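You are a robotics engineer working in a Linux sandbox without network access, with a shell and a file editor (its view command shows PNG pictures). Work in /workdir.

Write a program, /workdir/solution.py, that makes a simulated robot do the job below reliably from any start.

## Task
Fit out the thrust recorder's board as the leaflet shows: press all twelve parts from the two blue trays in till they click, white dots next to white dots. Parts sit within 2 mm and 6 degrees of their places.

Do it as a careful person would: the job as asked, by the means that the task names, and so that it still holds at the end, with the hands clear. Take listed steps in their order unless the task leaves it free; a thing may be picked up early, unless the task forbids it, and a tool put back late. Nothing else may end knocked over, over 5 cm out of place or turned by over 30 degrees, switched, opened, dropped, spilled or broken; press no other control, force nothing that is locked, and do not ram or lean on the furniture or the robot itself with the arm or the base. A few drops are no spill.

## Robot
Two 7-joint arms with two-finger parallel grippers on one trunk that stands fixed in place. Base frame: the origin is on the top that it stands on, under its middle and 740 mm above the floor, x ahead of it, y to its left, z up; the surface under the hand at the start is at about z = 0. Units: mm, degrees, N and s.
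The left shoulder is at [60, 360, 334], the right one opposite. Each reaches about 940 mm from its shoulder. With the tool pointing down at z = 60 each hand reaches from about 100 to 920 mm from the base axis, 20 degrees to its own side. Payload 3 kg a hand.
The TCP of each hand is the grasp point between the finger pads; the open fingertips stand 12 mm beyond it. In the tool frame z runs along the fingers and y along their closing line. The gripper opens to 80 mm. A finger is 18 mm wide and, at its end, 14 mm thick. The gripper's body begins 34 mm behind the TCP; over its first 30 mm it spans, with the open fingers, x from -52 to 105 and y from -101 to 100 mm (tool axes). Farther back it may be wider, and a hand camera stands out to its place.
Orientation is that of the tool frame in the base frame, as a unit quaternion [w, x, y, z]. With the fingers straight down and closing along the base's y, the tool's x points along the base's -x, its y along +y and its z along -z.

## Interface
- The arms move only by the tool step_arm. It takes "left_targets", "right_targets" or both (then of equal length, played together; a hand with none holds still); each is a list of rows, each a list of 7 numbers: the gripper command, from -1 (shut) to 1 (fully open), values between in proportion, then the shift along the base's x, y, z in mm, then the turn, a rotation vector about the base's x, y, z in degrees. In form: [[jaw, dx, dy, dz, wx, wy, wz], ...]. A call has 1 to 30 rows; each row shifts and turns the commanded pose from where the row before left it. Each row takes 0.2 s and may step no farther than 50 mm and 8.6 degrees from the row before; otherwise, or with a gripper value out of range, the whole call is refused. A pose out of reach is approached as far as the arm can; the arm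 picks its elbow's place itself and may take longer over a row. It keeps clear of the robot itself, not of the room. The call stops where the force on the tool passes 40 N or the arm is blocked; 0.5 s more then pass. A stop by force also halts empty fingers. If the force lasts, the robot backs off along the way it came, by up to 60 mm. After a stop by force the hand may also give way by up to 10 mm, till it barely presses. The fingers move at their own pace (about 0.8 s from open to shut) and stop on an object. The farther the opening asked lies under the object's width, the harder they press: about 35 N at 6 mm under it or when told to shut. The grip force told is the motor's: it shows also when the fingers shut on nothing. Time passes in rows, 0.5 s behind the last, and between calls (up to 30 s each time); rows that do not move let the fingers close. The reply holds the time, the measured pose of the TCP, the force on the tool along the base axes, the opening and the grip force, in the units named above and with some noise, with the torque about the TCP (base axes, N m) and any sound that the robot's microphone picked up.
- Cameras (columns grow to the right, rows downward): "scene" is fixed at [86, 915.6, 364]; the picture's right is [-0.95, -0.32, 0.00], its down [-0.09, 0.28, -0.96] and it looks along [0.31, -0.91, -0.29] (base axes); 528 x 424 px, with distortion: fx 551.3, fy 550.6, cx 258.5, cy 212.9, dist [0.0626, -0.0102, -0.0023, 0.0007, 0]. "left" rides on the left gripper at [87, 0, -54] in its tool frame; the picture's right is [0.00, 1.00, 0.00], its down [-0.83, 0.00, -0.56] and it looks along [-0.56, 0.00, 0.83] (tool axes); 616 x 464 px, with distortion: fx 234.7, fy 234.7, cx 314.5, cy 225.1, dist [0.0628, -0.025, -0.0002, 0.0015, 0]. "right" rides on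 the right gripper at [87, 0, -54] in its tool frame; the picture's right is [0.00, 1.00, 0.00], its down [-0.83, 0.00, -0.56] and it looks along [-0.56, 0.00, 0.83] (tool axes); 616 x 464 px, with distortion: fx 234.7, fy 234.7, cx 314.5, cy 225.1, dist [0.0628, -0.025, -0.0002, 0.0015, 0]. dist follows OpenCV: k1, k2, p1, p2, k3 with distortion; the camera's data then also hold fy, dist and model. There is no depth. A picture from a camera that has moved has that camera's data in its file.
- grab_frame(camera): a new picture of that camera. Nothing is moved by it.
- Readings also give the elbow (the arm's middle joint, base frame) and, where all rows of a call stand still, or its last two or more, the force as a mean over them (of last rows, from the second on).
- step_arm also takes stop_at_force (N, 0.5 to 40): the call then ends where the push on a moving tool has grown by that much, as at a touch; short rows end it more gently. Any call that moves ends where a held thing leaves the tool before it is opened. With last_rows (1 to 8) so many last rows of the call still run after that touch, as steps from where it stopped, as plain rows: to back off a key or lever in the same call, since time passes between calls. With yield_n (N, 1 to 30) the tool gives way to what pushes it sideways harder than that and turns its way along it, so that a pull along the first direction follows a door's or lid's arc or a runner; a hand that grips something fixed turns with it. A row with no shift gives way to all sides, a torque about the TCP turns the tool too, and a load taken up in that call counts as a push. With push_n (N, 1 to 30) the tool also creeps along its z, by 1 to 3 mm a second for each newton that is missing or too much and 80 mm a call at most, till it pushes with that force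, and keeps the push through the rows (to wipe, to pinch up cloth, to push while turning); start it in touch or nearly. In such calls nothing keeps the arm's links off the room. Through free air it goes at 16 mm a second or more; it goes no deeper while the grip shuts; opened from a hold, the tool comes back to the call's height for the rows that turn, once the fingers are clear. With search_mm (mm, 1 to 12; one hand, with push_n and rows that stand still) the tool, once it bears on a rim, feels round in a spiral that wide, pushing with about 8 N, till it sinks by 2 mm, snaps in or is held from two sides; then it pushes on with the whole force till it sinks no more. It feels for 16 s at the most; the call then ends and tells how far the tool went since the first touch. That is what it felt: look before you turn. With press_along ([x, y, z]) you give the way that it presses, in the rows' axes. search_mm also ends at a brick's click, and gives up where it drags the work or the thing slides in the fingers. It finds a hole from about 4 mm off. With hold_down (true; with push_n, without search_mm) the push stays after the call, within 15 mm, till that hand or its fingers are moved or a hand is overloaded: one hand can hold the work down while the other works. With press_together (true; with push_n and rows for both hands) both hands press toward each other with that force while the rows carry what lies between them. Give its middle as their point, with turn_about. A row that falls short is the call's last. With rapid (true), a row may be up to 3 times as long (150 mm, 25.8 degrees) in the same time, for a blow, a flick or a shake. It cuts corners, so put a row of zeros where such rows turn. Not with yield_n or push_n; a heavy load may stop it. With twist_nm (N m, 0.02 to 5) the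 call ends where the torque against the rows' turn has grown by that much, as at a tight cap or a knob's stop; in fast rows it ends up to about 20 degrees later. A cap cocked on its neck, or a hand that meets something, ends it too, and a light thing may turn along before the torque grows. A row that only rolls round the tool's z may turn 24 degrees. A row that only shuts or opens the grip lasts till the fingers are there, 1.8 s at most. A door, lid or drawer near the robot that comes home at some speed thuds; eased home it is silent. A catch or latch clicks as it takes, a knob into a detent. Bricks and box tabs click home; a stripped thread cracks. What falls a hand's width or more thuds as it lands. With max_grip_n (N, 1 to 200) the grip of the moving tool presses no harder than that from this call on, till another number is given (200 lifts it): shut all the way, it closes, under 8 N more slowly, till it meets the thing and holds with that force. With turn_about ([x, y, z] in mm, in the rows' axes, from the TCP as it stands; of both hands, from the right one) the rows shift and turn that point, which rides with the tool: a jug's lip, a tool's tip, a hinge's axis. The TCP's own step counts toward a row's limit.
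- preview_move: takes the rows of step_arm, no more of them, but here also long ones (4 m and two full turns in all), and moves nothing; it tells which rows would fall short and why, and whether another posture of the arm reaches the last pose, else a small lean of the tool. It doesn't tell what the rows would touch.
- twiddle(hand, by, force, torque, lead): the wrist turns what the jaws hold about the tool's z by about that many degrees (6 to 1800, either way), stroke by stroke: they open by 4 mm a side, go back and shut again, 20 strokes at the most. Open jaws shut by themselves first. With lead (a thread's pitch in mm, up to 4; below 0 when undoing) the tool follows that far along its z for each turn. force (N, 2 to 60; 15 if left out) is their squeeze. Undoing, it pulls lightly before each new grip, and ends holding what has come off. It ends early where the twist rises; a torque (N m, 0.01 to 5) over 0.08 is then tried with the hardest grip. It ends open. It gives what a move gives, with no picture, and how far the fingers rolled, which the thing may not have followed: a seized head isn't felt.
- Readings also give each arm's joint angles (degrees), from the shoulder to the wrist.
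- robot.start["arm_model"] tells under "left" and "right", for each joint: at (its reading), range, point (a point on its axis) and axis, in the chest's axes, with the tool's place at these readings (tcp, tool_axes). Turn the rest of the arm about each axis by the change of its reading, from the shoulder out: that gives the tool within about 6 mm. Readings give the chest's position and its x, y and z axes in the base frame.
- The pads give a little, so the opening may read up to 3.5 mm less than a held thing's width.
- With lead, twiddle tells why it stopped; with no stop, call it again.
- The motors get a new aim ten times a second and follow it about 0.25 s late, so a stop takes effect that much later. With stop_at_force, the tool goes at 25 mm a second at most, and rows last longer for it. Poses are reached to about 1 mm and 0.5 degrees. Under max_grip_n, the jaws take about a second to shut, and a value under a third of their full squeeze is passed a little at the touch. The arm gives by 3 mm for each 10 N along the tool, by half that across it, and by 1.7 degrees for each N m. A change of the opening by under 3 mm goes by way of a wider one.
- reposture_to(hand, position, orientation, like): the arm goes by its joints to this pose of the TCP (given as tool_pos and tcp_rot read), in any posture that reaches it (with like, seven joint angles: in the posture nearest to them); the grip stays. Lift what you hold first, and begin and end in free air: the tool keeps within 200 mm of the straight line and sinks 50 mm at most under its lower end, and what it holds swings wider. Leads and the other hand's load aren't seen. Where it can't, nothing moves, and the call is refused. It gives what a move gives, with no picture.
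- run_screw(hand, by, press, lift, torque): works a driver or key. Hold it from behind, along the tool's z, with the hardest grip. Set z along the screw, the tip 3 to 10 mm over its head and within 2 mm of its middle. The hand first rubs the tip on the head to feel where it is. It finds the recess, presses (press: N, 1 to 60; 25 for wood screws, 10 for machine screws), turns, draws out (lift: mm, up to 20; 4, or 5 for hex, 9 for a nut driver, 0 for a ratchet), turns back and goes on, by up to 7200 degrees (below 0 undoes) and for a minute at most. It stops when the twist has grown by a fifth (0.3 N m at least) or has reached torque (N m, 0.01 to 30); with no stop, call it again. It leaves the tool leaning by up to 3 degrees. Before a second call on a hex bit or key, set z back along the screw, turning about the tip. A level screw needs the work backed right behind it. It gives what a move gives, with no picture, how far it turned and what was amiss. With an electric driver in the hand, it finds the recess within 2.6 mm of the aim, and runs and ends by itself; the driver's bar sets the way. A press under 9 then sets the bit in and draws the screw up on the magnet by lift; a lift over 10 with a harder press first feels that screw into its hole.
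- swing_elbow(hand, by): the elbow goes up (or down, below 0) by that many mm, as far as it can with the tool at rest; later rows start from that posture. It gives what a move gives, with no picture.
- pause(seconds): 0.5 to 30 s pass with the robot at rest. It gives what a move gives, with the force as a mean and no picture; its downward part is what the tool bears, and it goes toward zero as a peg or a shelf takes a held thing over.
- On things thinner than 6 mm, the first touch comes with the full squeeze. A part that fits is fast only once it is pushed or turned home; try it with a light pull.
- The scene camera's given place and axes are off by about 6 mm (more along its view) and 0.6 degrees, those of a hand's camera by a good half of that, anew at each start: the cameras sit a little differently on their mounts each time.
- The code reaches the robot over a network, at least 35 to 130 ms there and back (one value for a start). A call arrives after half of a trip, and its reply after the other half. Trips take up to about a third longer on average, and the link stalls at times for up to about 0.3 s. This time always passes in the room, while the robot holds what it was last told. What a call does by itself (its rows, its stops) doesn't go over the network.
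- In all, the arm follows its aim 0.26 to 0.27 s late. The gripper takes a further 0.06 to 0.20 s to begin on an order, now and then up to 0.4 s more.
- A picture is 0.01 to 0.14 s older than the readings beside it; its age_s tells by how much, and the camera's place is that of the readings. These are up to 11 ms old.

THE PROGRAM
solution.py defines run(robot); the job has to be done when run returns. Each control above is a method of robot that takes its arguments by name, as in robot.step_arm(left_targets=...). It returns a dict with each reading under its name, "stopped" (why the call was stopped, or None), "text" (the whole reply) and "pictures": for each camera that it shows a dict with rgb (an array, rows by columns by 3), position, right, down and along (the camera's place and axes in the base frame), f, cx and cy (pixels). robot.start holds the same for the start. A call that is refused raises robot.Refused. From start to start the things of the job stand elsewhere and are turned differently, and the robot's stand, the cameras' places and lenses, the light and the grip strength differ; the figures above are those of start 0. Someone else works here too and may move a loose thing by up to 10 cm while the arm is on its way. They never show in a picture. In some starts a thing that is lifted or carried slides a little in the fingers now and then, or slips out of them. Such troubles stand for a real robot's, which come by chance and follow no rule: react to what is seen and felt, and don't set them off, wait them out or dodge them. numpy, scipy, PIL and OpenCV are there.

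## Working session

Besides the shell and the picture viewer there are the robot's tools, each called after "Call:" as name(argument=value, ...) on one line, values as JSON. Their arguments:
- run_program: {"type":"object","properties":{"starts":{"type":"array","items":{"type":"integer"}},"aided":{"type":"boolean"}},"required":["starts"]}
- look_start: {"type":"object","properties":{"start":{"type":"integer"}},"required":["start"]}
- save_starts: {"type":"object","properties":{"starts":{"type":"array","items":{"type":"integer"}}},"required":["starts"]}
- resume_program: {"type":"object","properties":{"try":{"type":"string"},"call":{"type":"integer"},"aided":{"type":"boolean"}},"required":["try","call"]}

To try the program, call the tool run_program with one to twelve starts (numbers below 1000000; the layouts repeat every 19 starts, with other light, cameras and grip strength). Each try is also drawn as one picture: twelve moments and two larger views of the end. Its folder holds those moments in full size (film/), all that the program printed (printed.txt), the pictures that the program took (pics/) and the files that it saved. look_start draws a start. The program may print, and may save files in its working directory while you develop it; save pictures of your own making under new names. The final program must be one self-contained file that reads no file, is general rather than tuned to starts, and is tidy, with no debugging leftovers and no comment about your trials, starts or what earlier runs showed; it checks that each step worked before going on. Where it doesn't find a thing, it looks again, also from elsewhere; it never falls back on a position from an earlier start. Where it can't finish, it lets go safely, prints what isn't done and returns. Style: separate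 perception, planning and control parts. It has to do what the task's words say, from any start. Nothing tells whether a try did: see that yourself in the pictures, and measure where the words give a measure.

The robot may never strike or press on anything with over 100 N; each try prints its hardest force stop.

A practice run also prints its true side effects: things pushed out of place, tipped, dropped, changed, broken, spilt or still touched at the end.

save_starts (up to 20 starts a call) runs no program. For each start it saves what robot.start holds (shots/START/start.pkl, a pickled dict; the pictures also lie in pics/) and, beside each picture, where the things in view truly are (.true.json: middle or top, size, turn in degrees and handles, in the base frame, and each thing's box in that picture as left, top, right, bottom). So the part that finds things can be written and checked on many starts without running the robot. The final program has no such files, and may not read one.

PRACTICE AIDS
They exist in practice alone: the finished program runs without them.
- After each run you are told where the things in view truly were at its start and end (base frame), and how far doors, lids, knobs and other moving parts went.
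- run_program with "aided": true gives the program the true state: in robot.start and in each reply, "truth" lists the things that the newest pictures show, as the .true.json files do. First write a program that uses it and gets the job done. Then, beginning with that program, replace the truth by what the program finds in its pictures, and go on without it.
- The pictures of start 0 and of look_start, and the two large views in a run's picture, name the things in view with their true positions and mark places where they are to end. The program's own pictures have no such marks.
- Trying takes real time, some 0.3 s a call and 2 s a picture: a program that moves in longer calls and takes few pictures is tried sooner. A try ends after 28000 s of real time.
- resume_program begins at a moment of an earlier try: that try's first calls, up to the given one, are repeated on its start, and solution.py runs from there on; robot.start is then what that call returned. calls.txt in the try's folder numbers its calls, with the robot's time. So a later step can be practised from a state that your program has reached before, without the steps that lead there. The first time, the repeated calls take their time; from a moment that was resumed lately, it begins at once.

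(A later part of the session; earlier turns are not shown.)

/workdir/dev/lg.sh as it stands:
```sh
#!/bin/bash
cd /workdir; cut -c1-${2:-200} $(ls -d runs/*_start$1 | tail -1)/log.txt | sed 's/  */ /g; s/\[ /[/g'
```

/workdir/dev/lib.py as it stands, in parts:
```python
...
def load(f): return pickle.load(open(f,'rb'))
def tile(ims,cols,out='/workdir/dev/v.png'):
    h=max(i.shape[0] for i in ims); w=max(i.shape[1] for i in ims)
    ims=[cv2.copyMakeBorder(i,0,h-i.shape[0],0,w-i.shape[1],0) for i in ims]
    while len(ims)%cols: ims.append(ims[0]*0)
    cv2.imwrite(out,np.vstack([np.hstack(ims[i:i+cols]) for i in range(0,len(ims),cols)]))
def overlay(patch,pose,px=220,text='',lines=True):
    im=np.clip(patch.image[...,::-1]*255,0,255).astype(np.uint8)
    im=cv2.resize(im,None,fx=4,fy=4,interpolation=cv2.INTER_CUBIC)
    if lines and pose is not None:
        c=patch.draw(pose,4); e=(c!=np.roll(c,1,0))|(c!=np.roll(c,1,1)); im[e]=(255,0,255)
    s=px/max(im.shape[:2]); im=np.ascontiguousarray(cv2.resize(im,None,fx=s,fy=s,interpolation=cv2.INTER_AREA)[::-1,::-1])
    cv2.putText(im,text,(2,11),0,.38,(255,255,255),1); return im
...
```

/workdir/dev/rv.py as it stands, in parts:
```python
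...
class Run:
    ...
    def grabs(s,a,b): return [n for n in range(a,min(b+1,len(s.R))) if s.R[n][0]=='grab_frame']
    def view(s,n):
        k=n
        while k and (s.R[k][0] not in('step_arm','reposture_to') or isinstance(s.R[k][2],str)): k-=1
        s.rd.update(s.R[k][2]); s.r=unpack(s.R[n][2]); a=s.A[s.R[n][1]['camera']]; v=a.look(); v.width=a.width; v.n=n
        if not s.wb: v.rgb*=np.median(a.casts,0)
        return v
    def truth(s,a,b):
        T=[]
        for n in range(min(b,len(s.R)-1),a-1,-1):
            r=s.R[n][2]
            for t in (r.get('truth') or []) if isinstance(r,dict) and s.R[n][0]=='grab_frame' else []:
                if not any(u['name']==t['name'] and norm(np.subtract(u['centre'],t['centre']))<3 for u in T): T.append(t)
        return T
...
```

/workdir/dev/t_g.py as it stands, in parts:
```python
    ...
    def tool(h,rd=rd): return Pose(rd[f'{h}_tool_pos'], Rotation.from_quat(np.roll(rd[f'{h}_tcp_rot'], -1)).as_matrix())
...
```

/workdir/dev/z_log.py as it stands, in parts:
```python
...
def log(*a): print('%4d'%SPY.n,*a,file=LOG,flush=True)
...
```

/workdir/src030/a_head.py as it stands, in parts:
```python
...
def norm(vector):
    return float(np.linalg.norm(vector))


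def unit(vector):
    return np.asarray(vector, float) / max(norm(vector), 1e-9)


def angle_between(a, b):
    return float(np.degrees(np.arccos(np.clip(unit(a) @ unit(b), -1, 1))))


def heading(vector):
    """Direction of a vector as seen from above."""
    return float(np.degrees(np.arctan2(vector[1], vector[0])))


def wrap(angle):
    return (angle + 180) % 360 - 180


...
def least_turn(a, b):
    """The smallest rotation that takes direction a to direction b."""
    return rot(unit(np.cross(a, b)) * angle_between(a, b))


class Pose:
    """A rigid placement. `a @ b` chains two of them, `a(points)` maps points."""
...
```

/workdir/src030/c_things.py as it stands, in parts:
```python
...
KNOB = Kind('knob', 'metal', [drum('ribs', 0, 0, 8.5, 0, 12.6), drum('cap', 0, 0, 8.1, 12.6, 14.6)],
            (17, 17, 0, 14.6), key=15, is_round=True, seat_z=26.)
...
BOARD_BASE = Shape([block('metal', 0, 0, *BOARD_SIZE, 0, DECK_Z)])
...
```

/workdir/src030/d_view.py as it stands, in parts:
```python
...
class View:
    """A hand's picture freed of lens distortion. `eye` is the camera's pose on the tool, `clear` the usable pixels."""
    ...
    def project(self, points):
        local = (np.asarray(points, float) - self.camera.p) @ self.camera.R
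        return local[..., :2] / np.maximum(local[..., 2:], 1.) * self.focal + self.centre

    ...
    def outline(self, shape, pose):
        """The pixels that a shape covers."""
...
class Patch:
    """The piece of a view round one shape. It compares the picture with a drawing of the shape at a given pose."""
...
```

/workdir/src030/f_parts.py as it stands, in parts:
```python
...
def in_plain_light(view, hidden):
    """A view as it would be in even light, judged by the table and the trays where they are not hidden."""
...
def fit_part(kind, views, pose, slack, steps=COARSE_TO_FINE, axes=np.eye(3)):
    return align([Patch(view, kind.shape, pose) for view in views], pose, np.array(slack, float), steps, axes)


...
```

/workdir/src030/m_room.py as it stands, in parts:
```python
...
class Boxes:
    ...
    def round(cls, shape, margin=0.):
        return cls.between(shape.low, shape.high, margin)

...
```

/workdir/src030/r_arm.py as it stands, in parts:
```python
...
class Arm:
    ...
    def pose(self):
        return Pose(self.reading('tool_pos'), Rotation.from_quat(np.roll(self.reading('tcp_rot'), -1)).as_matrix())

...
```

```bash
cd /workdir; cat src/p_plans.py; ls -la runs/*/rec.pkl | awk '{print $5,$9}' | tr '\n' ' '
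```

```text
# ======================================================================================================================
# Planning: what to do with a part. Each function gives its choices, the best first; the arm's reach is asked later.
# ======================================================================================================================

def approach(tool):
    """The poses by which a hand leaves a part that it has gripped: straight up, then back along its fingers."""
    lifted = tool.shifted(16 * Z)
    return [lifted, lifted.shifted(26 * unit(Z - tool.R[:, 2]))]


def way_down(tool):
    """The poses by which a hand comes down to a part: from where it may come to any way, to where it grips."""
    return approach(tool)[::-1] + [tool]


def room_for(tool, opening, obstacles, floor=0.):
    """How much room the open hand has at a pose and on its way there; below zero if it would touch something."""
    body = hand_boxes(opening)
    if body.at(tool).bottom() < floor + .3:
        return -1.
    room = body.at(tool).gap(obstacles)
    return room if room < 0 else min([room] + [body.at(pose).gap(obstacles) for pose in approach(tool)])


def tightness(room):
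    return np.inf if room < .4 else max(0., 3 - room) * .7


def pick_choices(scene, part, options):
    """Those of the holds that a hand can take on a part where it lies: (cost, hand, hold)."""
    obstacles, floor = scene.obstacles(part), lowest(part.kind, part.pose)
    choices, counts = [], collections.Counter()
    for hold in options:
        tool, turn = part.pose @ hold.tool, tuple(hold.tool.R.round(2).flat)
        strains = {hand: strain(hand, tool) for hand in SHOULDERS}
        if counts[turn] < 6 and min(strains.values()) < np.inf and tool.R[2, 2] < -.5:
            cost = hold.cost + tightness(room_for(tool, hold.opening, obstacles, floor))
            if cost < np.inf and hand_boxes(round(hold.least_width)).at(tool).gap(obstacles) < 0:
                continue  # something stands between a finger and the part
            counts[turn] += cost < np.inf
            choices += [(cost + strains[hand], hand, hold) for hand in SHOULDERS if cost + strains[hand] < np.inf]
    return sorted(choices, key=first)


def one_of_each_turn(choices):
    """The best choice for each hand and each way of turning it."""
    best = {}
    for choice in sorted(choices, key=first):
        best.setdefault((choice[1], *choice[2].tool.R.round(2).flat), choice)
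    return [choice[1:] for choice in best.values()]


def seat_choices(scene, socket, hand, grip, opening, coming_from=None):
    """The poses of the part, in the board's frame, at which a hand with that grip can seat it: (cost, pose)."""
    obstacles = scene.obstacles(socket)
    choices = []
    for spin in socket.kind.spins():
        seat = socket.seat @ Pose(R=spin)
        tool = scene.board @ seat @ grip.inv()
        cost = strain(hand, tool)
        if cost < np.inf:
            swing = abs(wrist_turn(hand, tool) - wrist_turn(hand, coming_from or tool))
            choices.append((cost + swing / 150 + tightness(room_for(tool, opening, obstacles) + .5), seat))
    return sorted((choice for choice in choices if choice[0] < np.inf), key=first)


def direct_plans(scene, part, socket, liked):
    """Ways for one hand to take an upright part and seat it: (hand, hold, the tool's pose at the socket)."""
    plans = []
    for cost, hand, hold in pick_choices(scene, part, holds(part.kind, Z, (0, 12, -12), 3))[:60]:
        for more, seat in seat_choices(scene, socket, hand, hold.tool.inv(), hold.letting_go)[:1]:
            plans.append((cost + more + .7 * (hand != liked), hand, hold, scene.board @ seat @ hold.tool))
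    return one_of_each_turn(plans)[:12]


def handover_plans(scene, part, socket):
    """Ways to turn a part pins-down between the hands: (first hand, its hold, the other's hold, where they meet, seats)."""
    pairs = dict(handover_holds(part.kind, upper_side(part.kind, part.pose)))
    obstacles, plans = scene.obstacles(part), []
    for cost, hand, giver in pick_choices(scene, part, list(pairs)):
        taker, other = pairs[giver], other_hand(hand)
        seats = seat_choices(scene, socket, other, taker.tool.inv(), taker.letting_go)[:1]
        if not seats and not (part.kind.is_flat or part.kind.is_round or part.kind is RELAY):
            continue
        meetings = (meeting for meeting in meeting_poses(hand, giver, taker) if all(
            abs(wrist_turn(name, meeting @ hold.tool)) < WRIST_RANGE
            and (hand_boxes(hold.opening) + HAND_BOXES.at(Pose([-20, 0, -80]))).at(meeting @ hold.tool).gap(obstacles) > 8
            for name, hold in ((hand, giver), (other, taker))))
        ends = [scene.board @ seat @ taker.tool for _, seat in seats]
        for rank, meeting in enumerate(itertools.islice(meetings, 0, 24, 3)):
            plans.append((cost + (seats[0][0] if seats else 4) + rank, hand, giver, taker, meeting, ends))
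    return [plan[1:] for plan in sorted(plans, key=first)[:40]]


def move_plans(scene, part):
    """Any way at all to take a part, so as to put it down where there is more room: (hand, hold)."""
    options = holds(part.kind, upper_side(part.kind, part.pose), (0, 12, -12, 22, -22, 33, -33, 45, -45, 56, -56), 13)
    return one_of_each_turn(pick_choices(scene, part, options))[:30]


@functools.lru_cache(maxsize=None)
def table_spots():
    """Places on the table, each with how awkward it is for the two arms."""
    spots = [np.array([x, y, 0.]) for x, y in itertools.product(range(170, 530, 20), range(-460, 470, 20))]
    return [(sum(easiest_strain(hand, spot) for hand in SHOULDERS), spot) for spot in spots]


def free_spots(obstacles, radius, near):
    """Places, some way apart, where a part of that radius leaves room for fingers and hand; the handiest first."""
    choices = [(cost + norm((spot - near)[:2]) / 300 + more, spot, beside, above) for cost, spot in table_spots()
               for more, beside, above in ((0, 24, 115), (2.5, 17, 90), (5, 9, 60))]
    taken = []
    for _, spot, beside, above in sorted(choices, key=first):
        if all(norm(spot - other) > 30 for other in taken):
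            if (Boxes.column(spot, radius + beside, 0, 50) + Boxes.column(spot, above, 55, 130)).gap(obstacles, 1.) > 0:
                taken.append(spot)
                yield spot


def resting_tools(scene, hand, tool, kind, grip, hold):
    """Poses of the tool at which a held part lies level at a roomy place, with the side up that the hand came from."""
    rest = least_turn(hold.side, Z) if hold.side[2] > -.7 else rot(X * 180)
    obstacles = scene.obstacles()
    for spot in itertools.islice(free_spots(obstacles, kind.radius, tool.p), 25):
        choices = []
        for turn in range(0, 360, 45):
            lying = Pose(R=rot(Z * (heading(scene.board.R[:, 0]) + turn)) @ rest)
            lying = lying.shifted(spot - lying(kind.shape.middle) * FLAT[:3] + Z * (scene.floor_at(spot) - lowest(kind, lying)))
            goal = lying @ grip.inv()
            if room_for(goal, hold.letting_go + 6, obstacles, -5) > 3:
                choices.append((strain(hand, goal) + abs(wrist_turn(hand, goal)) / 100 + abs(wrap(turn)) / 200, goal))
        yield from (goal for cost, goal in sorted(choices, key=first)[:2] if cost < np.inf)


def rocking_ways(tool, obstacles):
    """Ways that turn the hand to and fro about its axes, farther and farther, as long as its body keeps clear."""
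    for angle, axis in itertools.product(range(5, 17), tool.R.T):
        turned = [tool.nudged(np.r_[0, 0, 0, sign * angle * axis]) for sign in (1, 1, -1, -1)]
        yield [pose for pose in turned
               if HAND_BOXES.at(pose).gap(obstacles) > 2 and HAND_BOXES.at(pose).bottom() > TRAY_RIM_Z] + [tool]


def stands_on_edge(part):
    return part.kind.is_flat and abs(upper_side(part.kind, part.pose)[2]) < .7


def stands_on_end(part):
    return part.kind is FUSE and abs(part.pose.R[2, 0]) > .7


def drag_shifts(part, obstacles):
    """Short shifts that would tip a part off its edge or end, or else bring it to more room, away from the shoulders."""
    away = min(((part.place - shoulder) * FLAT[:3] for shoulder in SHOULDERS.values()), key=norm)
    shifts = []
    for turn in range(0, 360, 15):
        shift = rot(Z * turn) @ X * 28
        rooms = [part.boxes().at(Pose(share * shift)).gap(obstacles, 20.) for share in (0, .3, .6, 1)]
        onto_pins = -part.pose.R[:, 2] @ shift * stands_on_edge(part)
        tipping = 4 * abs(onto_pins) + onto_pins + 4 * abs(part.pose.R[:, 1] @ shift) * stands_on_end(part)
        if min(rooms[1:]) > min(rooms[0], 1.) - .5:
            shifts.append((rooms[-1] + unit(away) @ shift * (norm(away) < 270) + tipping, shift))
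    return [shift for _, shift in sorted(shifts, key=first, reverse=True)]


def touches():
    """Ways to set the shut fingertips, or one open one, on something: (cost, opening, the tool's pose on the origin)."""
    for yaw, tilt, roll, finger in itertools.product(range(0, 360, 15), (0, 25, -25, -45, -56), (0, 12, -12, 25, -25),
                                                     (0, 1, -1)):
        turn, half = hand_turn(yaw, tilt, roll), FINGER_THICKNESS / (1 + abs(finger))
        tips = rectangle(FINGER_REACH * Z + finger * (FULL_OPENING / 2 + half) * Y, FINGER_WIDTH / 2 * X, half * Y) @ turn.T
        if finger * turn[2, 1] < .01:
            yield (abs(tilt) / 15 + abs(roll) / 8 + abs(finger), FULL_OPENING * abs(finger),
                   Pose(-tips[tips[:, 2] < tips[:, 2].min() + 1].mean(0), turn))


def drag_plans(scene, part):
    """Ways to draw a part along under the fingertips: (hand, opening, the tool's pose on the part, the shift)."""
    obstacles = scene.obstacles(part)
    with_floors = obstacles + Boxes.between(TRAY.low[0], TRAY.high[0]).at(*scene.trays)
    middle = np.r_[part.pose(part.kind.body.mean(0))[:2], part.pose(part.kind.shape.corners)[:, 2].max()]
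    plans, shifts = [], drag_shifts(part, obstacles)[:3]
    for (cost, opening, touch), (rank, shift), ahead in itertools.product(touches(), enumerate(shifts), (0, 3, 6)):
        tool = touch.shifted(middle + ahead * unit(shift))
        plans += [(cost + rank / 2 + ahead / 4 + strain(hand, tool), hand, opening, tool, shift) for hand in SHOULDERS]
    open_plans = ((hand, opening, tool, shift) for cost, hand, opening, tool, shift in sorted(plans, key=first)
                  if cost < np.inf and all(room_for(pose, opening, with_floors) > .5 for pose in (tool, tool.shifted(shift))))
    return itertools.islice(open_plans, 120)


def pushing_tools(scene, socket, hand, top):
    """Poses at which the shut fingertips rest on the middle of a socket's place, at that height above the table."""
    obstacles, choices = scene.obstacles(socket), []
    for turn in range(0, 360, 90):
        tool = scene.board @ Pose([*socket.seat.p[:2], top + FINGER_REACH], hand_turn(turn))
        choices.append((strain(hand, tool) + tightness(room_for(tool, 0, obstacles)) + turn % 180 / 30, tool))
    return [tool for cost, tool in sorted(choices, key=first) if cost < np.inf]
31828033 runs/015_start2/rec.pkl 17125656 runs/015_start3/rec.pkl 33660230 runs/015_start4/rec.pkl 11806263 runs/015_start6/rec.pkl 32420131 runs/015_start8/rec.pkl 4523961 runs/017_start41/rec.pkl 1950410 runs/017_start43/rec.pkl 4534610 runs/017_start50/rec.pkl 18032598 runs/020_start79/rec.pkl 36040429 runs/020_start80/rec.pkl 28884426 runs/020_start82/rec.pkl 28771695 runs/020_start87/rec.pkl 22413483 runs/020_start88/rec.pkl 22613272 runs/020_start89/rec.pkl 31166557 runs/020_start91/rec.pkl 20124449 runs/021_start102/rec.pkl 22118905 runs/021_start104/rec.pkl 25139019 runs/021_start105/rec.pkl 18531786 runs/021_start106/rec.pkl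 18717005 runs/021_start107/rec.pkl 24881269 runs/021_start108/rec.pkl 24292869 runs/021_start109/rec.pkl 18262768 runs/021_start95/rec.pkl 28345114 runs/021_start96/rec.pkl 19038637 runs/021_start97/rec.pkl 22916951 runs/021_start98/rec.pkl 18374427 runs/021_start99/rec.pkl 19044520 runs/023_start120/rec.pkl 34428098 runs/023_start124/rec.pkl 20302792 runs/025_start135/rec.pkl 23595044 runs/025_start136/rec.pkl 16920868 runs/025_start139/rec.pkl 21307669 runs/025_start142/rec.pkl 23540627 runs/025_start143/rec.pkl 15101220 runs/025_start145/rec.pkl 25020193 runs/025_start146/rec.pkl 25721728 runs/025_start147/rec.pkl 13578635 runs/025_start251/rec.pkl 13200064 runs/025_start270/rec.pkl 18437745 runs/025_start289/rec.pkl 12993304 runs/025_start308/rec.pkl 39884844 runs/026_start155/rec.pkl 21127683 runs/027_start151/rec.pkl 22257117 runs/027_start153/rec.pkl 21461953 runs/027_start157/rec.pkl 23150124 runs/027_start160/rec.pkl 21067079 runs/027_start166/rec.pkl 22501158 runs/027_start167/rec.pkl 25713405 runs/027_start169/rec.pkl 22242567 runs/027_start170/rec.pkl 22271036 runs/027_start176/rec.pkl 22401554 runs/027_start179/rec.pkl 22244144 runs/027_start189/rec.pkl 21646045 runs/027_start208/rec.pkl 5497 runs/028_start162/rec.pkl 18840639 runs/029_start192/rec.pkl 19850417 runs/029_start195/rec.pkl 19612411 runs/029_start197/rec.pkl 15386374 runs/029_start198/rec.pkl 14039818 runs/029_start200/rec.pkl 18483610 runs/029_start201/rec.pkl 18032322 runs/029_start202/rec.pkl 17068357 runs/029_start203/rec.pkl 14390897 runs/029_start204/rec.pkl 21329596 runs/029_start205/rec.pkl 18394378 runs/029_start206/rec.pkl 15695865 runs/029_start207/rec.pkl 32711121 runs/030_start211/rec.pkl 23955964 runs/030_start214/rec.pkl 32396012 runs/030_start217/rec.pkl 29400834 runs/030_start219/rec.pkl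 23749054 runs/030_start220/rec.pkl 29228004 runs/030_start221/rec.pkl 48987949 runs/030_start222/rec.pkl 56857085 runs/030_start223/rec.pkl 37196560 runs/030_start224/rec.pkl 32374334 runs/030_start225/rec.pkl 52436084 runs/030_start226/rec.pkl 
```

```bash
cd /workdir; for s in 211 224 222; do echo "#### $s"; dev/lg.sh $s 150 | grep "ODD REST\|recognise [23]v\|drag\|SETBACK\|press\|fit_offered\|hand_over\|pick" | cut -c1-140 ; done
```

```text
#### 211
 135 recognise 2v amplifier [308.1 -190.3 9.6] y138 up[-0. 0. 1.] low4.2 s4.7 m0.15 TRUE d[0.1 -0.3 0.6] dyaw 0 tilt 0 
 135 recognise 2v fuse [364.8 -180.4 6.7] y139 up[-0. 1. 0.] low4.2 s2.1 m0.26 TRUE d[-0.2 -0.4 0.7] dyaw -1 tilt 87 
 135 NO ODD REST THRUST 72
 138 pick right [306.1 -192.5 21.9] y48 t0 in part [0. 3. 17.7] open 38 cost 1.2
 168 press True h0.9 [401.3 74. 36.2] y-180 t0 7.3/-0 6.7/2 5.5/3 5.0/4 4.4/5 4.2/8 3.9/9 2.9/11 0.9/9 0.9/5 side [-0.1 -0.5] F [-2. 3.] 
 180 recognise 2v relay [418.5 -348.1 14.6] y-87 up[0. -0. 1.] low4.4 s3.4 m0.06 TRUE d[0.5 -0.1 0.6] dyaw 0 tilt 0 
 186 pick right [426. -347.7 32.4] y3 t56 in part [0. 7.5 28.2] open 27 cost 6.2
 202 ODD REST RELAY y 1
 256 recognise 2v relay [230.1 14.7 8.1] y180 up[0. 1. -0.] low0.4 s5.2 m0.00 TRUE d[0.1 -5.3 0.1] dyaw -179 tilt 90 
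 263 recognise 3v relay [230.1 14.7 8.1] y180 up[0. 1. -0.] low0.4 s4.8 m0.00 TRUE d[0.1 -5.3 0.1] dyaw -179 tilt 90 
 263 recognise 3v None amplifier [229. -52. 10.] 
 273 pick right [230.1 7.5 15.8] y90 t0 in part [0. 7.8 3. ] open 27 cost 0.0
 285 hand_over [400. 0. 140.] [400. 18. 158.] y-90 t45
 301 fit_offered [-0. 1.8 0. 0.4 0.2 0.7] facing 0 dot -225 TRUE d[0.1 -3.8 -3.7] dyaw -179 tilt 135 
 301 !!! SETBACK in hand_over the relay does not show its dot to the left hand
 361 recognise 2v relay [228.1 19. 8.3] y45 up[-0. -1. -0.] low0.6 s5.1 m0.00 TRUE d[4.1 -4. 0.3] dyaw 1 tilt 90 
 365 recognise 3v relay [228.1 19. 8.1] y-135 up[-0. 1. -0.] low0.4 s5.0 m0.00 TRUE d[4.1 -4. 0.1] dyaw -179 tilt 90 
 376 pick right [233.1 13.9 15.8] y-225 t0 in part [0. 7.8 3. ] open 27 cost 0.0
 384 hand_over [400. 0. 140.] [400. 18. 158.] y-90 t45
 399 fit_offered [-0. 2.5 0.2 0.3 1.2 -0.6] facing 180 dot -224 TRUE d[0.1 -3.1 -3.1] dyaw -179 tilt 135 
 399 !!! SETBACK in hand_over the relay does not show its dot to the left hand
 462 recognise 2v relay [225.5 25.2 7.7] y43 up[-0. 1. -0.] low-0.1 s5.1 m0.03 TRUE d[-0.5 0.2 -0.3] dyaw 0 tilt 90 
 466 pick left [220.6 30.4 15.7] y-47 t0 in part [0. 7.8 3. ] open 27 cost 0.0
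 475 hand_over [400. 0. 140.] [400. -18. 158.] y90 t45
 493 fit_offered [0.1 1.7 -0.1 -0.4 0.3 -0.1] facing 0 dot 508 TRUE d[-0.2 1.7 -0.6] dyaw -1 tilt 45 
 523 press True h-0.6 [353.2 -23.5 43.8] y-0 t0 7.2/-0 6.3/0 5.4/1 4.0/2 3.4/3 3.0/4 2.5/6 2.3/10 1.4/9 -0.6/10 -0.6/3 side [-0.6 0.2] F [-1
 539 recognise 2v current module [240.4 -231.9 6.6] y93 up[-0. 0. 1.] low0.3 s4.4 m0.32 TRUE d[0.4 0.1 0.6] dyaw -1 tilt 0 
 539 NO ODD REST CURRENT 72
 545 pick left [237.4 -232. 18. ] y-177 t0 in part [0. 3. 17.7] open 34 cost 1.2
 571 press True h0.4 [401.1 -18.1 37.6] y-0 t0 6.7/0 6.0/1 5.3/3 4.6/3 3.5/6 3.2/7 3.0/10 0.8/6 0.4/9 0.4/4 side [0.4 -0.5] F [2. 3.] 
#### 224
 143 recognise 2v current module [381. -51. 10.7] y-76 up[-0. 0. 1.] low4.4 s4.7 m0.35 TRUE d[0. 0. 0.7] dyaw 0 tilt 0 
 154 pick left [377.8 -51.8 21.9] y-166 t45 in part [-0. -3.4 17.5] open 34 cost 5.0
 171 ODD REST CURRENT y 34
 221 recognise 2v current module [401. -55.3 10.2] y119 up[0. 0. -1.] low3.9 s2.8 m0.00 TRUE d[0. -0.3 0.2] dyaw -180 tilt 180 
 227 recognise 3v current module [401. -55.3 10.2] y120 up[0. -0. -1.] low3.9 s2.8 m0.00 TRUE d[0. -0.3 0.2] dyaw -179 tilt 180 
 230 pick right [401. -55.3 17. ] y-240 t0 in part [0. 0. -0.2] open 26 cost 0.0
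 242 hand_over [400. 0. 200.] [400. 17.7 200. ] y-90 t90
 257 fit_offered [-1.9 -1.3 -1.4 -0.8 0. -1.7] facing 180 dot 314 TRUE d[-0.2 -0.5 -0.3] dyaw 179 tilt 90 
 289 recognise 2v current module [389.1 -60.8 10.5] y175 up[-0. -0. 1.] low4.2 s4.4 m0.36 TRUE d[0.1 0.2 0.5] dyaw -0 tilt 0 
 292 pick left [389.1 -60.8 22.1] y-185 t0 in part [0. 0. 17.7] open 26 cost 0.0
 326 press True h-0.0 [388.9 144.1 37.7] y-6 t0 6.4/1 5.5/2 4.4/4 4.2/4 3.4/6 3.4/6 2.0/9 0.3/7 -0.0/10 -0.0/2 side [-0.4 0.4] F [4. -1.] 
 341 recognise 2v processor [299.9 439.1 10.9] y49 up[-0. -0. 1.] low4.5 s4.8 m0.32 TRUE d[-0.1 0.1 0.9] dyaw -1 tilt 0 
 341 recognise 2v buzzer [247.8 483.2 8.1] y40 up[-0. 0. 1.] low0.6 s4.4 m0.14 TRUE d[-0.2 0.2 0.1] dyaw -1 tilt 0 
 344 pick left [304.7 435. 22. ] y-41 t45 in part [-0. -6.4 17.5] open 52 cost 4.2
 361 ODD REST CPU y 26
 416 recognise 2v processor [190.9 20.1 5.6] y173 up[0. 0. -1.] low-0.9 s2.1 m0.00 TRUE d[-0.1 0.1 -0.4] dyaw 180 tilt 177 
 422 recognise 3v processor [191.1 20.1 5.5] y173 up[0. 0. -1.] low-1.0 s2.0 m0.01 TRUE d[0.1 0.1 -0.5] dyaw 180 tilt 177 
 429 pick right [191.1 20.1 13.1] y-187 t0 in part [0. 0. -0.2] open 27 cost 0.0
 441 hand_over [400. 0. 200.] [400. 17.7 200. ] y-90 t90
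 456 fit_offered [-0.2 0.1 -0.1 1.2 0.2 -1.6] facing 180 dot -118 TRUE d[2.5 1. 2.2] dyaw -179 tilt 89 
 456 !!! SETBACK in hand_over the processor does not show its dot to the left hand
 518 recognise 2v processor [189.7 -2.7 5.1] y84 up[0. -0. -1.] low-1.3 s3.4 m0.02 TRUE d[-0.3 0.3 -0.9] dyaw 179 tilt 177 
 524 recognise 3v processor [189.7 -2.8 5.4] y85 up[0. -0. -1.] low-1.1 s2.7 m0.02 TRUE d[-0.3 0.2 -0.6] dyaw 180 tilt 177 
 535 pick right [189.7 -2.9 13.1] y85 t0 in part [0. 0. -0.2] open 27 cost 0.0
 543 hand_over [400. 0. 200.] [400. 17.7 200. ] y-90 t90
 560 fit_offered [0.2 -0. -0.6 6.9 -0.7 2.4] facing 180 dot 540 TRUE d[0.5 -0.6 0.5] dyaw -180 tilt 83 
 594 recognise 2v processor [189.8 20.4 6.6] y129 up[-0. -0. 1.] low0.1 s4.7 m0.32 TRUE d[-0.2 0.4 0.6] dyaw -1 tilt 0 
 597 pick left [189.7 20.4 18.1] y-51 t0 in part [0. 0. 17.7] open 27 cost 0.0
 626 press True h0.2 [295.4 109.2 39.4] y-185 t0 6.2/0 5.7/-0 5.1/2 4.9/3 3.4/6 3.1/6 2.3/9 0.5/8 0.2/11 0.2/0 side [-0.4 -0.4] F [2. -3.] 
 639 recognise 2v clock module [309.8 242.4 6.9] y-74 up[-0. -0. 1.] low0.6 s4.1 m0.26 TRUE d[-0.2 0.4 0.9] dyaw 1 tilt 0 
 639 NO ODD REST CLOCK 72
 642 pick left [310.3 240.6 18.8] y-74 t12 in part [1.9 0. 18.3] open 30 cost 1.0
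 674 press True h0.6 [349. 104.2 38.5] y-6 t12 7.3/-1 6.6/0 5.6/3 4.4/3 4.0/5 3.2/8 3.2/8 1.5/7 0.6/8 0.6/7 side [-0.5 0.1] F [2. 0.] 
#### 222
 136 recognise 2v display [278.9 112.3 9.6] y90 up[0. 0. 1.] low3.9 s5.0 m0.15 TRUE d[-0.1 0.3 -0.4] dyaw 0 tilt 0 
 136 recognise 2v processor [338. 107.8 10.6] y-148 up[0. -0. 1.] low4.1 s3.6 m0.33 TRUE d[0. -0.2 0.6] dyaw -1 tilt 0 
 136 recognise 2v buzzer [236.1 112.2 11.8] y99 up[0. -0. 1.] low4.3 s3.6 m0.13 TRUE d[0.1 0.2 -0.2] dyaw -0 tilt 0 
 136 NO ODD REST DISPLAY 72
 142 pick right [278.9 115.3 21.9] y-90 t0 in part [3. -0. 17.7] open 34 cost 0.8
 170 press True h1.1 [280.9 12.3 36.1] y-269 t0 6.5/0 5.5/3 4.9/4 4.6/6 3.8/6 3.5/7 2.5/10 1.3/8 1.1/15 1.1/4 side [-0.4 0.2] F [4. 3.] 
 184 recognise 2v None amplifier [189. -50. 7.] 
 190 recognise 2v None amplifier [189. -50. 7.] 
 197 recognise 2v None amplifier [189. -50. 7.] 
 207 recognise 2v amplifier [327.9 -191.9 5.6] y1 up[-0. -0. 1.] low0.2 s2.3 m0.19 TRUE d[-0.1 0.1 0.6] dyaw -0 tilt 0 
 219 recognise 2v terminal plug [262.2 220.1 10.8] y67 up[-0. -1. -0.] low5.0 s4.9 m0.27 TRUE d[-0.8 0.1 0.8] dyaw -0 tilt 90 
 229 pick left [266.1 218.4 24.5] y-23 t50 in part [0. -14.1 5.6] open 29 cost 5.7
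 250 ODD REST MOTOR h 5
 298 recognise 2v amplifier [213.8 1.6 5.5] y-95 up[-0. -0. 1.] low0.2 s4.6 m0.15 TRUE d[-0.2 0.6 0.5] dyaw -0 tilt 0 
 314 recognise 2v amplifier [328.1 -191.9 5.6] y0 up[0. -0. 1.] low0.2 s3.8 m0.20 TRUE d[0.1 0.1 0.6] dyaw -1 tilt 0 
 332 recognise 2v None amplifier [207. -374. 12.] 
 339 recognise 2v terminal plug [207.1 -373.7 7.3] y-178 up[-0. -1. 0.] low1.5 s3.6 m0.29 TRUE d[0.1 0.3 1.3] dyaw 0 tilt 90 
 346 pick left [209.1 -376.3 21.9] y-178 t12 in part [-1.9 -15.4 12.5] open 23 cost 5.0
 347 !!! SETBACK in confirm the terminal plug is not seen where it was
 396 recognise 2v amplifier [213.7 1.8 5.6] y-95 up[-0. -0. 1.] low0.3 s4.6 m0.16 TRUE d[-0.3 0.8 0.6] dyaw -0 tilt 0 
 411 recognise 2v amplifier [328.2 -192. 5.8] y0 up[0. -0. 1.] low0.4 s3.5 m0.19 TRUE d[0.2 -0. 0.8] dyaw -1 tilt 0 
 428 recognise 2v None amplifier [207. -374. 8.] 
 435 recognise 2v terminal plug [207.1 -373.8 7.5] y-178 up[0. -1. 0.] low1.7 s3.6 m0.28 TRUE d[0.1 0.2 1.5] dyaw 0 tilt 90 
 441 pick left [207.6 -376.4 22.9] y-178 t22 in part [-0.4 -16.3 12.5] open 23 cost 6.6
 476 recognise 2v terminal plug [209.8 -79.9 6.1] y-89 up[-0. -1. -0.] low0.3 s3.3 m0.27 TRUE d[-0.2 0.1 0.1] dyaw 0 tilt 90 
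 487 pick right [202.4 -80.1 13.1] y1 t0 in part [0. -6.9 2.5] open 29 cost 0.0
 497 hand_over [400. 0. 140.] [400. 17.7 157.7] y-90 t45
 515 fit_offered [0. 0.2 -0. -0.4 0.6 0.6] facing 0 dot 577 TRUE d[0.4 -0.6 0.5] dyaw 2 tilt 45 
 543 press True h-0.0 [327.3 -118.8 44.9] y-179 t0 6.8/-0 5.8/1 5.0/-0 4.9/3 4.1/4 3.2/6 2.7/7 2.5/8 0.8/8 -0.0/7 -0.0/7 side [-0.6 0.4] F [
 563 recognise 2v current module [387. -282.6 10.3] y39 up[0. 0. 1.] low4.0 s4.2 m0.41 TRUE d[-0. 0.4 0.3] dyaw 0 tilt 0 
 570 pick right [384.9 -280. 21.8] y-231 t45 in part [0. 3.4 17.5] open 34 cost 5.0
 584 ODD REST CURRENT y 30
 636 recognise 2v current module [180.3 -74.6 6.4] y40 up[-0. -0. -1.] low0.1 s2.6 m0.00 TRUE d[0.3 0.4 0.4] dyaw -0 tilt 180 
 643 recognise 3v current module [180.3 -74.6 6.4] y-140 up[0. 0. -1.] low0.1 s2.6 m0.00 TRUE d[0.3 0.4 0.4] dyaw 180 tilt 180 
 654 pick right [180.3 -74.6 13.1] y-230 t0 in part [0. 0. -0.2] open 34 cost 0.0
 664 hand_over [400. 0. 200.] [400. 17.7 200. ] y-90 t90
 680 fit_offered [-1.5 -1.3 -1.8 2. 0. 1. ] facing 180 dot 294 TRUE d[0.3 -1.7 0.4] dyaw -177 tilt 90 
 705 recognise 2v current module [210.3 -80. 6.9] y45 up[-0. -0. 1.] low0.6 s3.6 m0.33 TRUE d[0.3 0. 0.9] dyaw -0 tilt 0 
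 708 pick left [210.3 -80. 18.1] y-45 t0 in part [0. 0. 17.7] open 34 cost 0.5
 721 !!! SETBACK in swing the current module slipped out of the left hand
 769 recognise 2v current module [235.6 -143.6 7.6] y-115 up[-0. -1. 0.1] low-1.2 s1.9 m0.32 TRUE d[-0.4 -0.6 -1.4] dyaw -0 tilt 90 
 775 drag left [237.4 -144.4 29.9] y-105 t0 [-24.25 14. 0. ]
 839 recognise 2v current module [221.9 -137.4 6.7] y-116 up[-0. -0. 1.] low0.4 s3.7 m0.40 TRUE d[-0.1 -0.4 0.7] dyaw -1 tilt 0 
 845 pick left [221.9 -137.4 18.1] y-116 t0 in part [0. 0. 17.7] open 26 cost 0.0
 874 press True h0.8 [370.2 -67.9 37. ] y-89 t0 7.4/1 6.1/2 5.1/4 4.2/6 3.9/6 3.4/8 3.1/8 1.0/7 0.8/9 0.8/5 side [-0.3 0.3] F [1. -1.] 
```

```bash
cd /workdir; for s in 221 217 220 225 214 219; do echo "#### $s"; dev/lg.sh $s 150 | grep "ODD REST\|recognise [23]v.*tilt [1-9]\|drag\|SETBACK\|press False" | cut -c1-130 ; done
```

```text
#### 221
 139 NO ODD REST CPU 72
 242 recognise 2v terminal plug [281.9 216. 10.1] y-32 up[0. 1. -0.] low4.3 s4.2 m0.06 TRUE d[-0.1 -0. 0.1] dyaw -0 tilt 90 
 270 ODD REST MOTOR h 1
 342 recognise 2v terminal plug [404.1 -292.5 10.2] y30 up[-0. -1. -0.] low4.4 s4.6 m0.27 TRUE d[0.1 0.5 0.2] dyaw -1 tilt 90 
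 440 ODD REST THRUST y 26
 491 recognise 2v amplifier [201.8 -55.2 5.5] y33 up[-0. 0. -1.] low0.2 s2.7 m0.00 TRUE d[-0.2 -0.2 0.5] dyaw 0 tilt 180 
#### 217
 196 ODD REST RELAY x 5
 249 recognise 2v relay [306. 140.6 13.9] y172 up[1. -0. -0.] low4.5 s4.9 m0.02 TRUE d[0. -0.4 -0.1] dyaw 176 tilt 90 
 259 recognise 3v relay [306. 140.6 13.8] y152 up[1. -0. -0.] low4.4 s4.3 m0.03 TRUE d[-0. -0.4 -0.2] dyaw 156 tilt 90 
 342 recognise 2v fuse [220.6 -226.9 7. ] y-79 up[0. 1. 0.] low4.5 s3.6 m0.26 TRUE d[0.6 0.1 1. ] dyaw 1 tilt 87 
 342 NO ODD REST TORQUE 72
 392 recognise 2v terminal plug [175.4 -58. 6.6] y-143 up[-0. -1. -0.] low0.8 s2.9 m0.24 TRUE d[-0.6 0. 0.6] dyaw 0 tilt 90 
 421 ODD REST CPU y 26
 478 recognise 2v processor [169.7 44.3 5.7] y171 up[0. -0. -1.] low-0.8 s3.1 m0.01 TRUE d[-0.3 0.3 -0.3] dyaw -179 tilt 177 
 485 recognise 3v processor [169.7 44.3 5.6] y171 up[0. -0. -1.] low-0.8 s2.3 m0.01 TRUE d[-0.3 0.3 -0.4] dyaw -179 tilt 177 
#### 220
 137 NO ODD REST CLOCK 72
 189 recognise 2v fuse [308.3 -83.5 6.5] y160 up[-0. 1. 0.] low4.0 s2.7 m0.39 TRUE d[0.3 -0.5 0.5] dyaw -0 tilt 87 
 202 NO ODD REST BUZZER 2592
 281 ODD REST CURRENT y 31
 330 recognise 2v current module [299.4 -184.9 10.6] y28 up[0. 0. -1.] low4.3 s3.0 m0.00 TRUE d[0.4 0.1 0.6] dyaw 179 tilt 180 
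 333 recognise 3v current module [299.4 -184.9 10.5] y28 up[0. 0. -1.] low4.2 s3.0 m0.00 TRUE d[0.4 0.1 0.5] dyaw 179 tilt 180 
#### 225
 196 recognise 2v terminal plug [406.1 33.2 6.5] y125 up[-0. -1. -0.] low0.7 s2.3 m0.28 TRUE d[0.1 0.2 0.5] dyaw 1 tilt 90 
 196 NO ODD REST MOTOR 72
 237 recognise 2v terminal plug [310.5 -119.7 9.5] y-177 up[0. -1. 0.] low3.7 s4.8 m0.25 TRUE d[0.5 0.3 -0.5] dyaw -0 tilt 90 
 320 NO ODD REST DISPLAY 72
 402 ODD REST CPU y 30
 486 recognise 2v processor [311.4 -119.7 13. ] y90 up[0. 1. 0.1] low3.7 s1.5 m0.48 TRUE d[-0.6 0.3 -1. ] dyaw -2 tilt 90 
 497 drag right [313.3 -119.7 35.2] y90 t0 [-28. 0. 0.]
#### 214
 138 recognise 2v fuse [396.7 -405.3 6.7] y136 up[0. 1. -0.] low4.2 s3.4 m0.32 TRUE d[-0.3 -0.3 0.7] dyaw 0 tilt 87 
 138 NO ODD REST FUSE 36
 248 ODD REST DISPLAY y 23
 301 recognise 2v display [186.7 -3.6 5.6] y60 up[-0. -0. -1.] low-0.1 s3.4 m0.00 TRUE d[0.7 0.4 -0.4] dyaw -0 tilt 180 
 308 recognise 3v display [186.6 -3.5 5.6] y60 up[-0. -0. -1.] low-0.1 s3.3 m0.00 TRUE d[0.6 0.5 -0.4] dyaw -0 tilt 180 
 396 NO ODD REST THRUST 72
 432 recognise 2v terminal plug [206.8 -82.8 6.1] y66 up[-0. -1. -0.] low0.3 s2.7 m0.26 TRUE d[-0.2 -0.8 0.1] dyaw 0 tilt 90 
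#### 219
 159 ODD REST CLOCK x 28
 212 recognise 2v clock module [396.3 200.2 10.1] y1 up[-0. -0. -1.] low3.8 s4.1 m0.00 TRUE d[0.3 0.2 0.1] dyaw 1 tilt 180 
 216 recognise 3v clock module [396.2 200.2 10.2] y1 up[-0. -0. -1.] low4.0 s3.9 m0.00 TRUE d[0.2 0.2 0.2] dyaw 1 tilt 180 
 294 recognise 2v terminal plug [233.5 -228.9 6.6] y-146 up[-0. -1. -0.] low0.8 s1.8 m0.31 TRUE d[-0.5 0.1 0.6] dyaw 0 tilt 90 
 322 ODD REST RELAY y 1
 376 recognise 2v relay [269.9 -100.3 8.2] y0 up[-0. 1. -0.] low0.5 s4.3 m0.04 TRUE d[-0.1 0.7 0.2] dyaw 0 tilt 90 
 455 NO ODD REST THRUST 72
```

```bash
cd /workdir/dev; export OMP_NUM_THREADS=1; rm kn.pkl; cat > kn_make.py <<'E'
from rv import *
import pickle
def crop(v,c,r=70):
    u,w=v.project(np.array(c,float)).round().astype(int); u0,w0=max(u-r,0),max(w-r,0); s=np.s_[w0:w+r,u0:u+r]
    return dict(hand=v.hand,tool=(v.tool.p,v.tool.R),camera=(v.camera.p,v.camera.R),focal=v.focal,centre=v.centre-[u0,w0],rgb=v.rgb[s].astype(np.float16),clear=v.clear[s].copy(),whole=v.whole[s].copy(),size=v.rgb[s].shape[:2],n=v.n)
D=[]
for f in sorted(glob.glob('/workdir/runs/*/rec.pkl')):
    d=os.path.dirname(f); txt=open(d+'/log.txt').read()
    if d.split('/')[-1][:3]<sys.argv[1] or not re.search('recognise [23]v (knob|relay)',txt): continue
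    try: R=Run(d)
    except Exception as e: print(d,e); continue
    for l in R.L:
        m=re.search(r'recognise ([23])v (knob|relay) \[([^\]]*)\].*low(\S+)',l)
        if m and 'TRUE' in l:
            n=int(l.split()[0]); g=R.grabs(0,n)[-int(m[1]):]
            vs=[R.view(k) for k in g]
            t=[t for t in R.truth(g[0],g[-1]) if m[2] in t['name']][0]
            vs=[in_plain_light(v,v.outline(BOARD_BASE,R.board0)) for v in vs]
            D.append((d.split('/')[-1],n,m[2],[crop(v,t['centre']) for v in vs],t,np.array(m[3].split(),float),float(m[4])))
    del R
pickle.dump(D,open(sys.argv[2],'wb')); print(collections.Counter((d[2],d[4]['tilt']) for d in D))
E
time python3 kn_make.py 015 kn.pkl; ls -la kn.pkl
```

```text
Counter({('knob', 0): 32, ('relay', 0): 30, ('knob', 87): 11, ('relay', 90): 8, ('knob', 90): 1})
-rw-r--r-- 1 agent agent 26138699 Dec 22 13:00 kn.pkl
real	0m9.303s
user	0m9.386s
sys	0m0.625s
```

```bash
cd /workdir/dev; export OMP_NUM_THREADS=1; cat > kn_lib.py <<'E'
from lib import *
def mk(d):
    v=View.__new__(View); v.__dict__.update(d); v.tool=Pose(*d['tool']); v.camera=Pose(*d['camera']); v.rgb=v.rgb.astype(np.float32); return v
def data(what,files=('kn.pkl',)): return [(r,n,[mk(v) for v in vs],t,c,low) for f in files for r,n,k,vs,t,c,low in load(f) if k==what]
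E
cat > kn_2.py <<'E'
from kn_lib import *
def sampled(view, pose, radius, pitch):
    span = np.arange(-round(radius/pitch), round(radius/pitch)+1)*pitch
    grid = np.stack(np.meshgrid(span, span, [0.]), -1)[:, :, 0]
    light = cv2.remap(view.rgb.min(2), np.float32(view.project(pose(grid))), None, cv2.INTER_CUBIC)
    return np.log(light.clip(0) + .03), np.linalg.norm(grid, axis=2)
for r,n,vs,t,c,low in data('knob'):
    o=[]
    for v in vs:
        light,rad=sampled(v,Pose(c+7.3*Z),5,.25)
        g=np.stack(np.gradient(light,.25)[::-1],-1)[rad<4.5]
        w,V=np.linalg.eigh(np.cov(g.T))
        o.append('| a%2.0f d%3.0f %.3f %.3f dir%4.0f sd %.2f'%(angle_between(v.camera.p-c,Z),norm(v.camera.p-c),w[1]**.5,w[0]**.5,heading(V[:,1])%180,light[rad<4.5].std()))
    print(r[4:],n,t['tilt'],'%4.0f'%t['yaw'],*o)
E
python3 kn_2.py
```

```text
start3 225 0 -158 | a56 d 92 0.338 0.057 dir  72 sd 0.21 | a62 d 95 0.000 0.000 dir  90 sd 0.00
start8 506 0  175 | a46 d 81 0.319 0.095 dir  63 sd 0.26 | a 8 d 53 0.426 0.324 dir 133 sd 0.48
start79 248 0 -158 | a18 d132 0.005 0.004 dir 157 sd 0.03 | a56 d160 0.020 0.016 dir   1 sd 0.03
start87 376 0   82 | a20 d136 0.019 0.014 dir  11 sd 0.03 | a44 d151 0.014 0.014 dir 157 sd 0.02
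start91 563 0  140 | a 2 d136 0.041 0.020 dir 141 sd 0.11 | a43 d133 0.013 0.008 dir  31 sd 0.02
start102 244 0  132 | a27 d152 0.004 0.003 dir 166 sd 0.03 | a18 d143 0.016 0.015 dir  60 sd 0.02
start107 256 0   -4 | a 3 d140 0.023 0.019 dir   7 sd 0.01 | a42 d144 0.015 0.010 dir  30 sd 0.02
start109 135 0 -135 | a 2 d130 0.011 0.010 dir  91 sd 0.06 | a47 d132 0.011 0.009 dir 157 sd 0.05
start96 142 0   -3 | a 2 d125 0.011 0.009 dir 105 sd 0.04 | a37 d126 0.010 0.009 dir 173 sd 0.03
start96 220 0   -3 | a 1 d125 0.013 0.011 dir  88 sd 0.04 | a37 d125 0.009 0.008 dir  15 sd 0.03
start96 269 0   -3 | a 2 d123 0.012 0.010 dir  91 sd 0.04 | a35 d134 0.013 0.011 dir  66 sd 0.02
start96 357 0   -3 | a 2 d125 0.037 0.030 dir 176 sd 0.05 | a50 d124 0.015 0.008 dir  31 sd 0.03
start97 226 0 -105 | a 1 d132 0.004 0.004 dir 100 sd 0.02 | a36 d127 0.021 0.020 dir  81 sd 0.03
start98 284 0 -158 | a 5 d135 0.072 0.064 dir 115 sd 0.20 | a29 d142 0.023 0.019 dir  54 sd 0.03
start136 136 0 -158 | a 4 d133 0.014 0.012 dir  73 sd 0.09 | a29 d139 0.024 0.022 dir 152 sd 0.03
start136 303 0 -158 | a20 d138 0.008 0.007 dir  20 sd 0.04 | a55 d165 0.013 0.009 dir 144 sd 0.04
start142 288 0 -167 | a 1 d127 0.011 0.010 dir  69 sd 0.05 | a38 d124 0.023 0.019 dir  19 sd 0.03
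start145 194 0   -4 | a 2 d129 0.023 0.019 dir   1 sd 0.03 | a51 d123 0.010 0.007 dir   2 sd 0.02
start147 135 0 -135 | a 2 d131 0.014 0.012 dir 134 sd 0.06 | a48 d130 0.013 0.010 dir 152 sd 0.04
start147 238 0 -135 | a 2 d134 0.010 0.009 dir  77 sd 0.05 | a38 d130 0.018 0.016 dir  12 sd 0.01
start155 244 0 -158 | a20 d130 0.014 0.012 dir 144 sd 0.06 | a56 d157 0.011 0.008 dir 178 sd 0.05
start155 831 0 -158 | a 1 d123 0.014 0.011 dir  80 sd 0.11 | a46 d125 0.012 0.008 dir   6 sd 0.07
start201 186 0   82 | a 2 d133 0.023 0.017 dir  73 sd 0.08 | a48 d135 0.013 0.008 dir 157 sd 0.02
start204 183 0 -135 | a 2 d126 0.009 0.009 dir  83 sd 0.04 | a37 d129 0.015 0.007 dir   7 sd 0.02
start205 141 0  140 | a 3 d130 0.043 0.022 dir  14 sd 0.07 | a42 d137 0.015 0.011 dir  74 sd 0.03
start205 282 0  140 | a 3 d130 0.052 0.024 dir   2 sd 0.06 | a43 d137 0.015 0.011 dir  54 sd 0.03
start207 185 0  -92 | a 1 d127 0.021 0.014 dir 121 sd 0.07 | a50 d128 0.014 0.010 dir  38 sd 0.01
start220 189 0   82 | a 3 d130 0.007 0.006 dir 156 sd 0.01 | a49 d136 0.012 0.007 dir   6 sd 0.03
start223 292 0 -135 | a 1 d132 0.008 0.008 dir  19 sd 0.04 | a38 d130 0.016 0.015 dir 130 sd 0.02
start223 364 87  174 | a 3 d134 0.360 0.120 dir 161 sd 0.25 | a50 d134 0.251 0.062 dir 161 sd 0.14
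start223 428 87  174 | a 2 d130 0.294 0.102 dir 168 sd 0.23 | a51 d128 0.114 0.057 dir 162 sd 0.06
start223 541 87  176 | a 3 d136 0.316 0.111 dir 169 sd 0.22 | a49 d137 0.291 0.062 dir 171 sd 0.22
start223 663 87 -173 | a 1 d129 0.253 0.041 dir 180 sd 0.22 | a40 d125 0.169 0.057 dir   1 sd 0.08
start223 854 90   86 | a 3 d133 0.251 0.068 dir  88 sd 0.16 | a51 d131 0.188 0.056 dir  90 sd 0.17
start225 237 0   23 | a29 d143 0.030 0.014 dir  98 sd 0.07 | a40 d128 0.015 0.010 dir 124 sd 0.04
start225 486 0   23 | a25 d151 0.052 0.047 dir  61 sd 0.05 | a43 d123 0.013 0.009 dir 152 sd 0.03
start226 143 0  -92 | a 3 d125 0.022 0.017 dir 121 sd 0.06 | a52 d129 0.013 0.009 dir  32 sd 0.01
start226 221 87   -1 | a 4 d126 0.431 0.063 dir 179 sd 0.26 | a51 d125 0.412 0.288 dir 172 sd 0.21
start226 339 87  -39 | a 4 d130 0.459 0.121 dir 139 sd 0.18 | a50 d133 0.330 0.061 dir 142 sd 0.16
start226 424 87  -98 | a 4 d125 0.395 0.116 dir  79 sd 0.22 | a52 d124 0.439 0.120 dir  76 sd 0.22
start226 544 87 -113 | a 4 d132 0.380 0.167 dir  67 sd 0.17 | a49 d133 0.332 0.120 dir  70 sd 0.18
start226 606 87 -112 | a 3 d124 0.457 0.131 dir  63 sd 0.24 | a54 d121 0.370 0.096 dir  62 sd 0.15
start226 721 87 -122 | a 4 d127 0.411 0.136 dir  55 sd 0.22 | a50 d132 0.407 0.180 dir  60 sd 0.22
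start226 781 87 -118 | a 4 d123 0.458 0.165 dir  59 sd 0.29 | a53 d124 0.343 0.061 dir  55 sd 0.14
```

```bash
cd /workdir/dev; export OMP_NUM_THREADS=1; cat > kn_3.py <<'E'
from kn_lib import *
def sampled(view, pose, radius, pitch=.25):
    span = np.arange(-round(radius/pitch), round(radius/pitch)+1)*pitch
    grid = np.stack(np.meshgrid(span, span, [0.]), -1)[:, :, 0]
    light = cv2.remap(view.rgb.max(2), np.float32(view.project(pose(grid))), None, cv2.INTER_CUBIC)
    return np.log(light.clip(0) + .03), np.linalg.norm(grid, axis=2)
ims=[]
for r,n,vs,t,c,low in data('knob'):
    if t['tilt']<40: continue
    T=0
    for v in vs:
        light,rad=sampled(v,Pose(c+7.3*Z),5)
        T=T+np.cov(np.stack(np.gradient(light,.25)[::-1])[:,rad<4.5])
    w,V=np.linalg.eigh(T); R=least_turn(Z,np.r_[V[:,0],0]); p0=Pose(c-R@KNOB.shape.middle,R)
    p=fit_part(KNOB,vs,p0,[3,3,3,.1,.1,1])
    o=[]
    for v in vs:
        for s in (0,1):
            end=p@Pose(s*14.6*Z); cs=unit(v.camera.p-end.p)@p.R[:,2]*(2*s-1)
            if cs>.1:
                light,rad=sampled(v,end,7)
                o.append('| cos %.2f sd %.2f dark %.2f'%(cs,light[rad<4.5].std(),np.median(light[rad<6])-np.percentile(light[rad<4],15)))
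        ims.append(overlay(Patch(v,KNOB.shape,p),p,200))
    print(r[4:],n,'%4.0f'%t['yaw'],(c-t['centre']).round(1),(p(KNOB.shape.middle)-t['centre']).round(1),'%.0f'%wrap(2*(heading(p.R[:,2])-90-t['yaw']))) ; print('      ',*o)
tile(ims,8)
E
python3 kn_3.py
```

```text
start223 364  174 [-0.5 -1.4  0.9] [-0.5 -2.2 -1.2] -22
       | cos 0.70 sd 0.13 dark 0.25
start223 428  174 [-0.9 -1.  -0.3] [ 0.1 -2.5 -5.1] -14
       | cos 0.71 sd 0.09 dark 0.09
start223 541  176 [-0.4 -0.8  0. ] [-0.4 -2.1  0.5] -12
       | cos 0.71 sd 0.19 dark 0.41
start223 663 -173 [-0.1 -1.4 -0.2] [ 1.  -1.6 -5.3] -13
       | cos 0.58 sd 0.08 dark 0.10
start223 854   86 [0.3 0.  0.9] [-0.5 -0.9  1.4] 3
      
start226 221   -1 [ 0.4 -0.8 -1.3] [ 0.2 -0.7  0.6] -1
       | cos 0.65 sd 0.07 dark 0.08
start226 339  -39 [-0.7 -0.5  0.7] [-0.6 -0.6 -0.1] -4
       | cos 0.55 sd 0.30 dark 0.64
start226 424  -98 [ 0.1 -0.3 -0.7] [-1.2  0.   0.3] -8
       | cos 0.47 sd 0.25 dark 0.50
start226 544 -113 [-1.7 -0.4 -2. ] [-0.8 -0.5 -2.4] 3
       | cos 0.21 sd 0.05 dark 0.04
start226 606 -112 [-0.4  0.8  2.7] [-1.9  1.7  1.1] -8
       | cos 0.63 sd 0.26 dark 0.56
start226 721 -122 [-1.7 -0.7  1.4] [-0.9  1.   1. ] -4
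       | cos 0.38 sd 0.06 dark 0.07
start226 781 -118 [ 0.3 -0.1  2.4] [-0.9  1.   1.4] -8
       | cos 0.66 sd 0.27 dark 0.57
```

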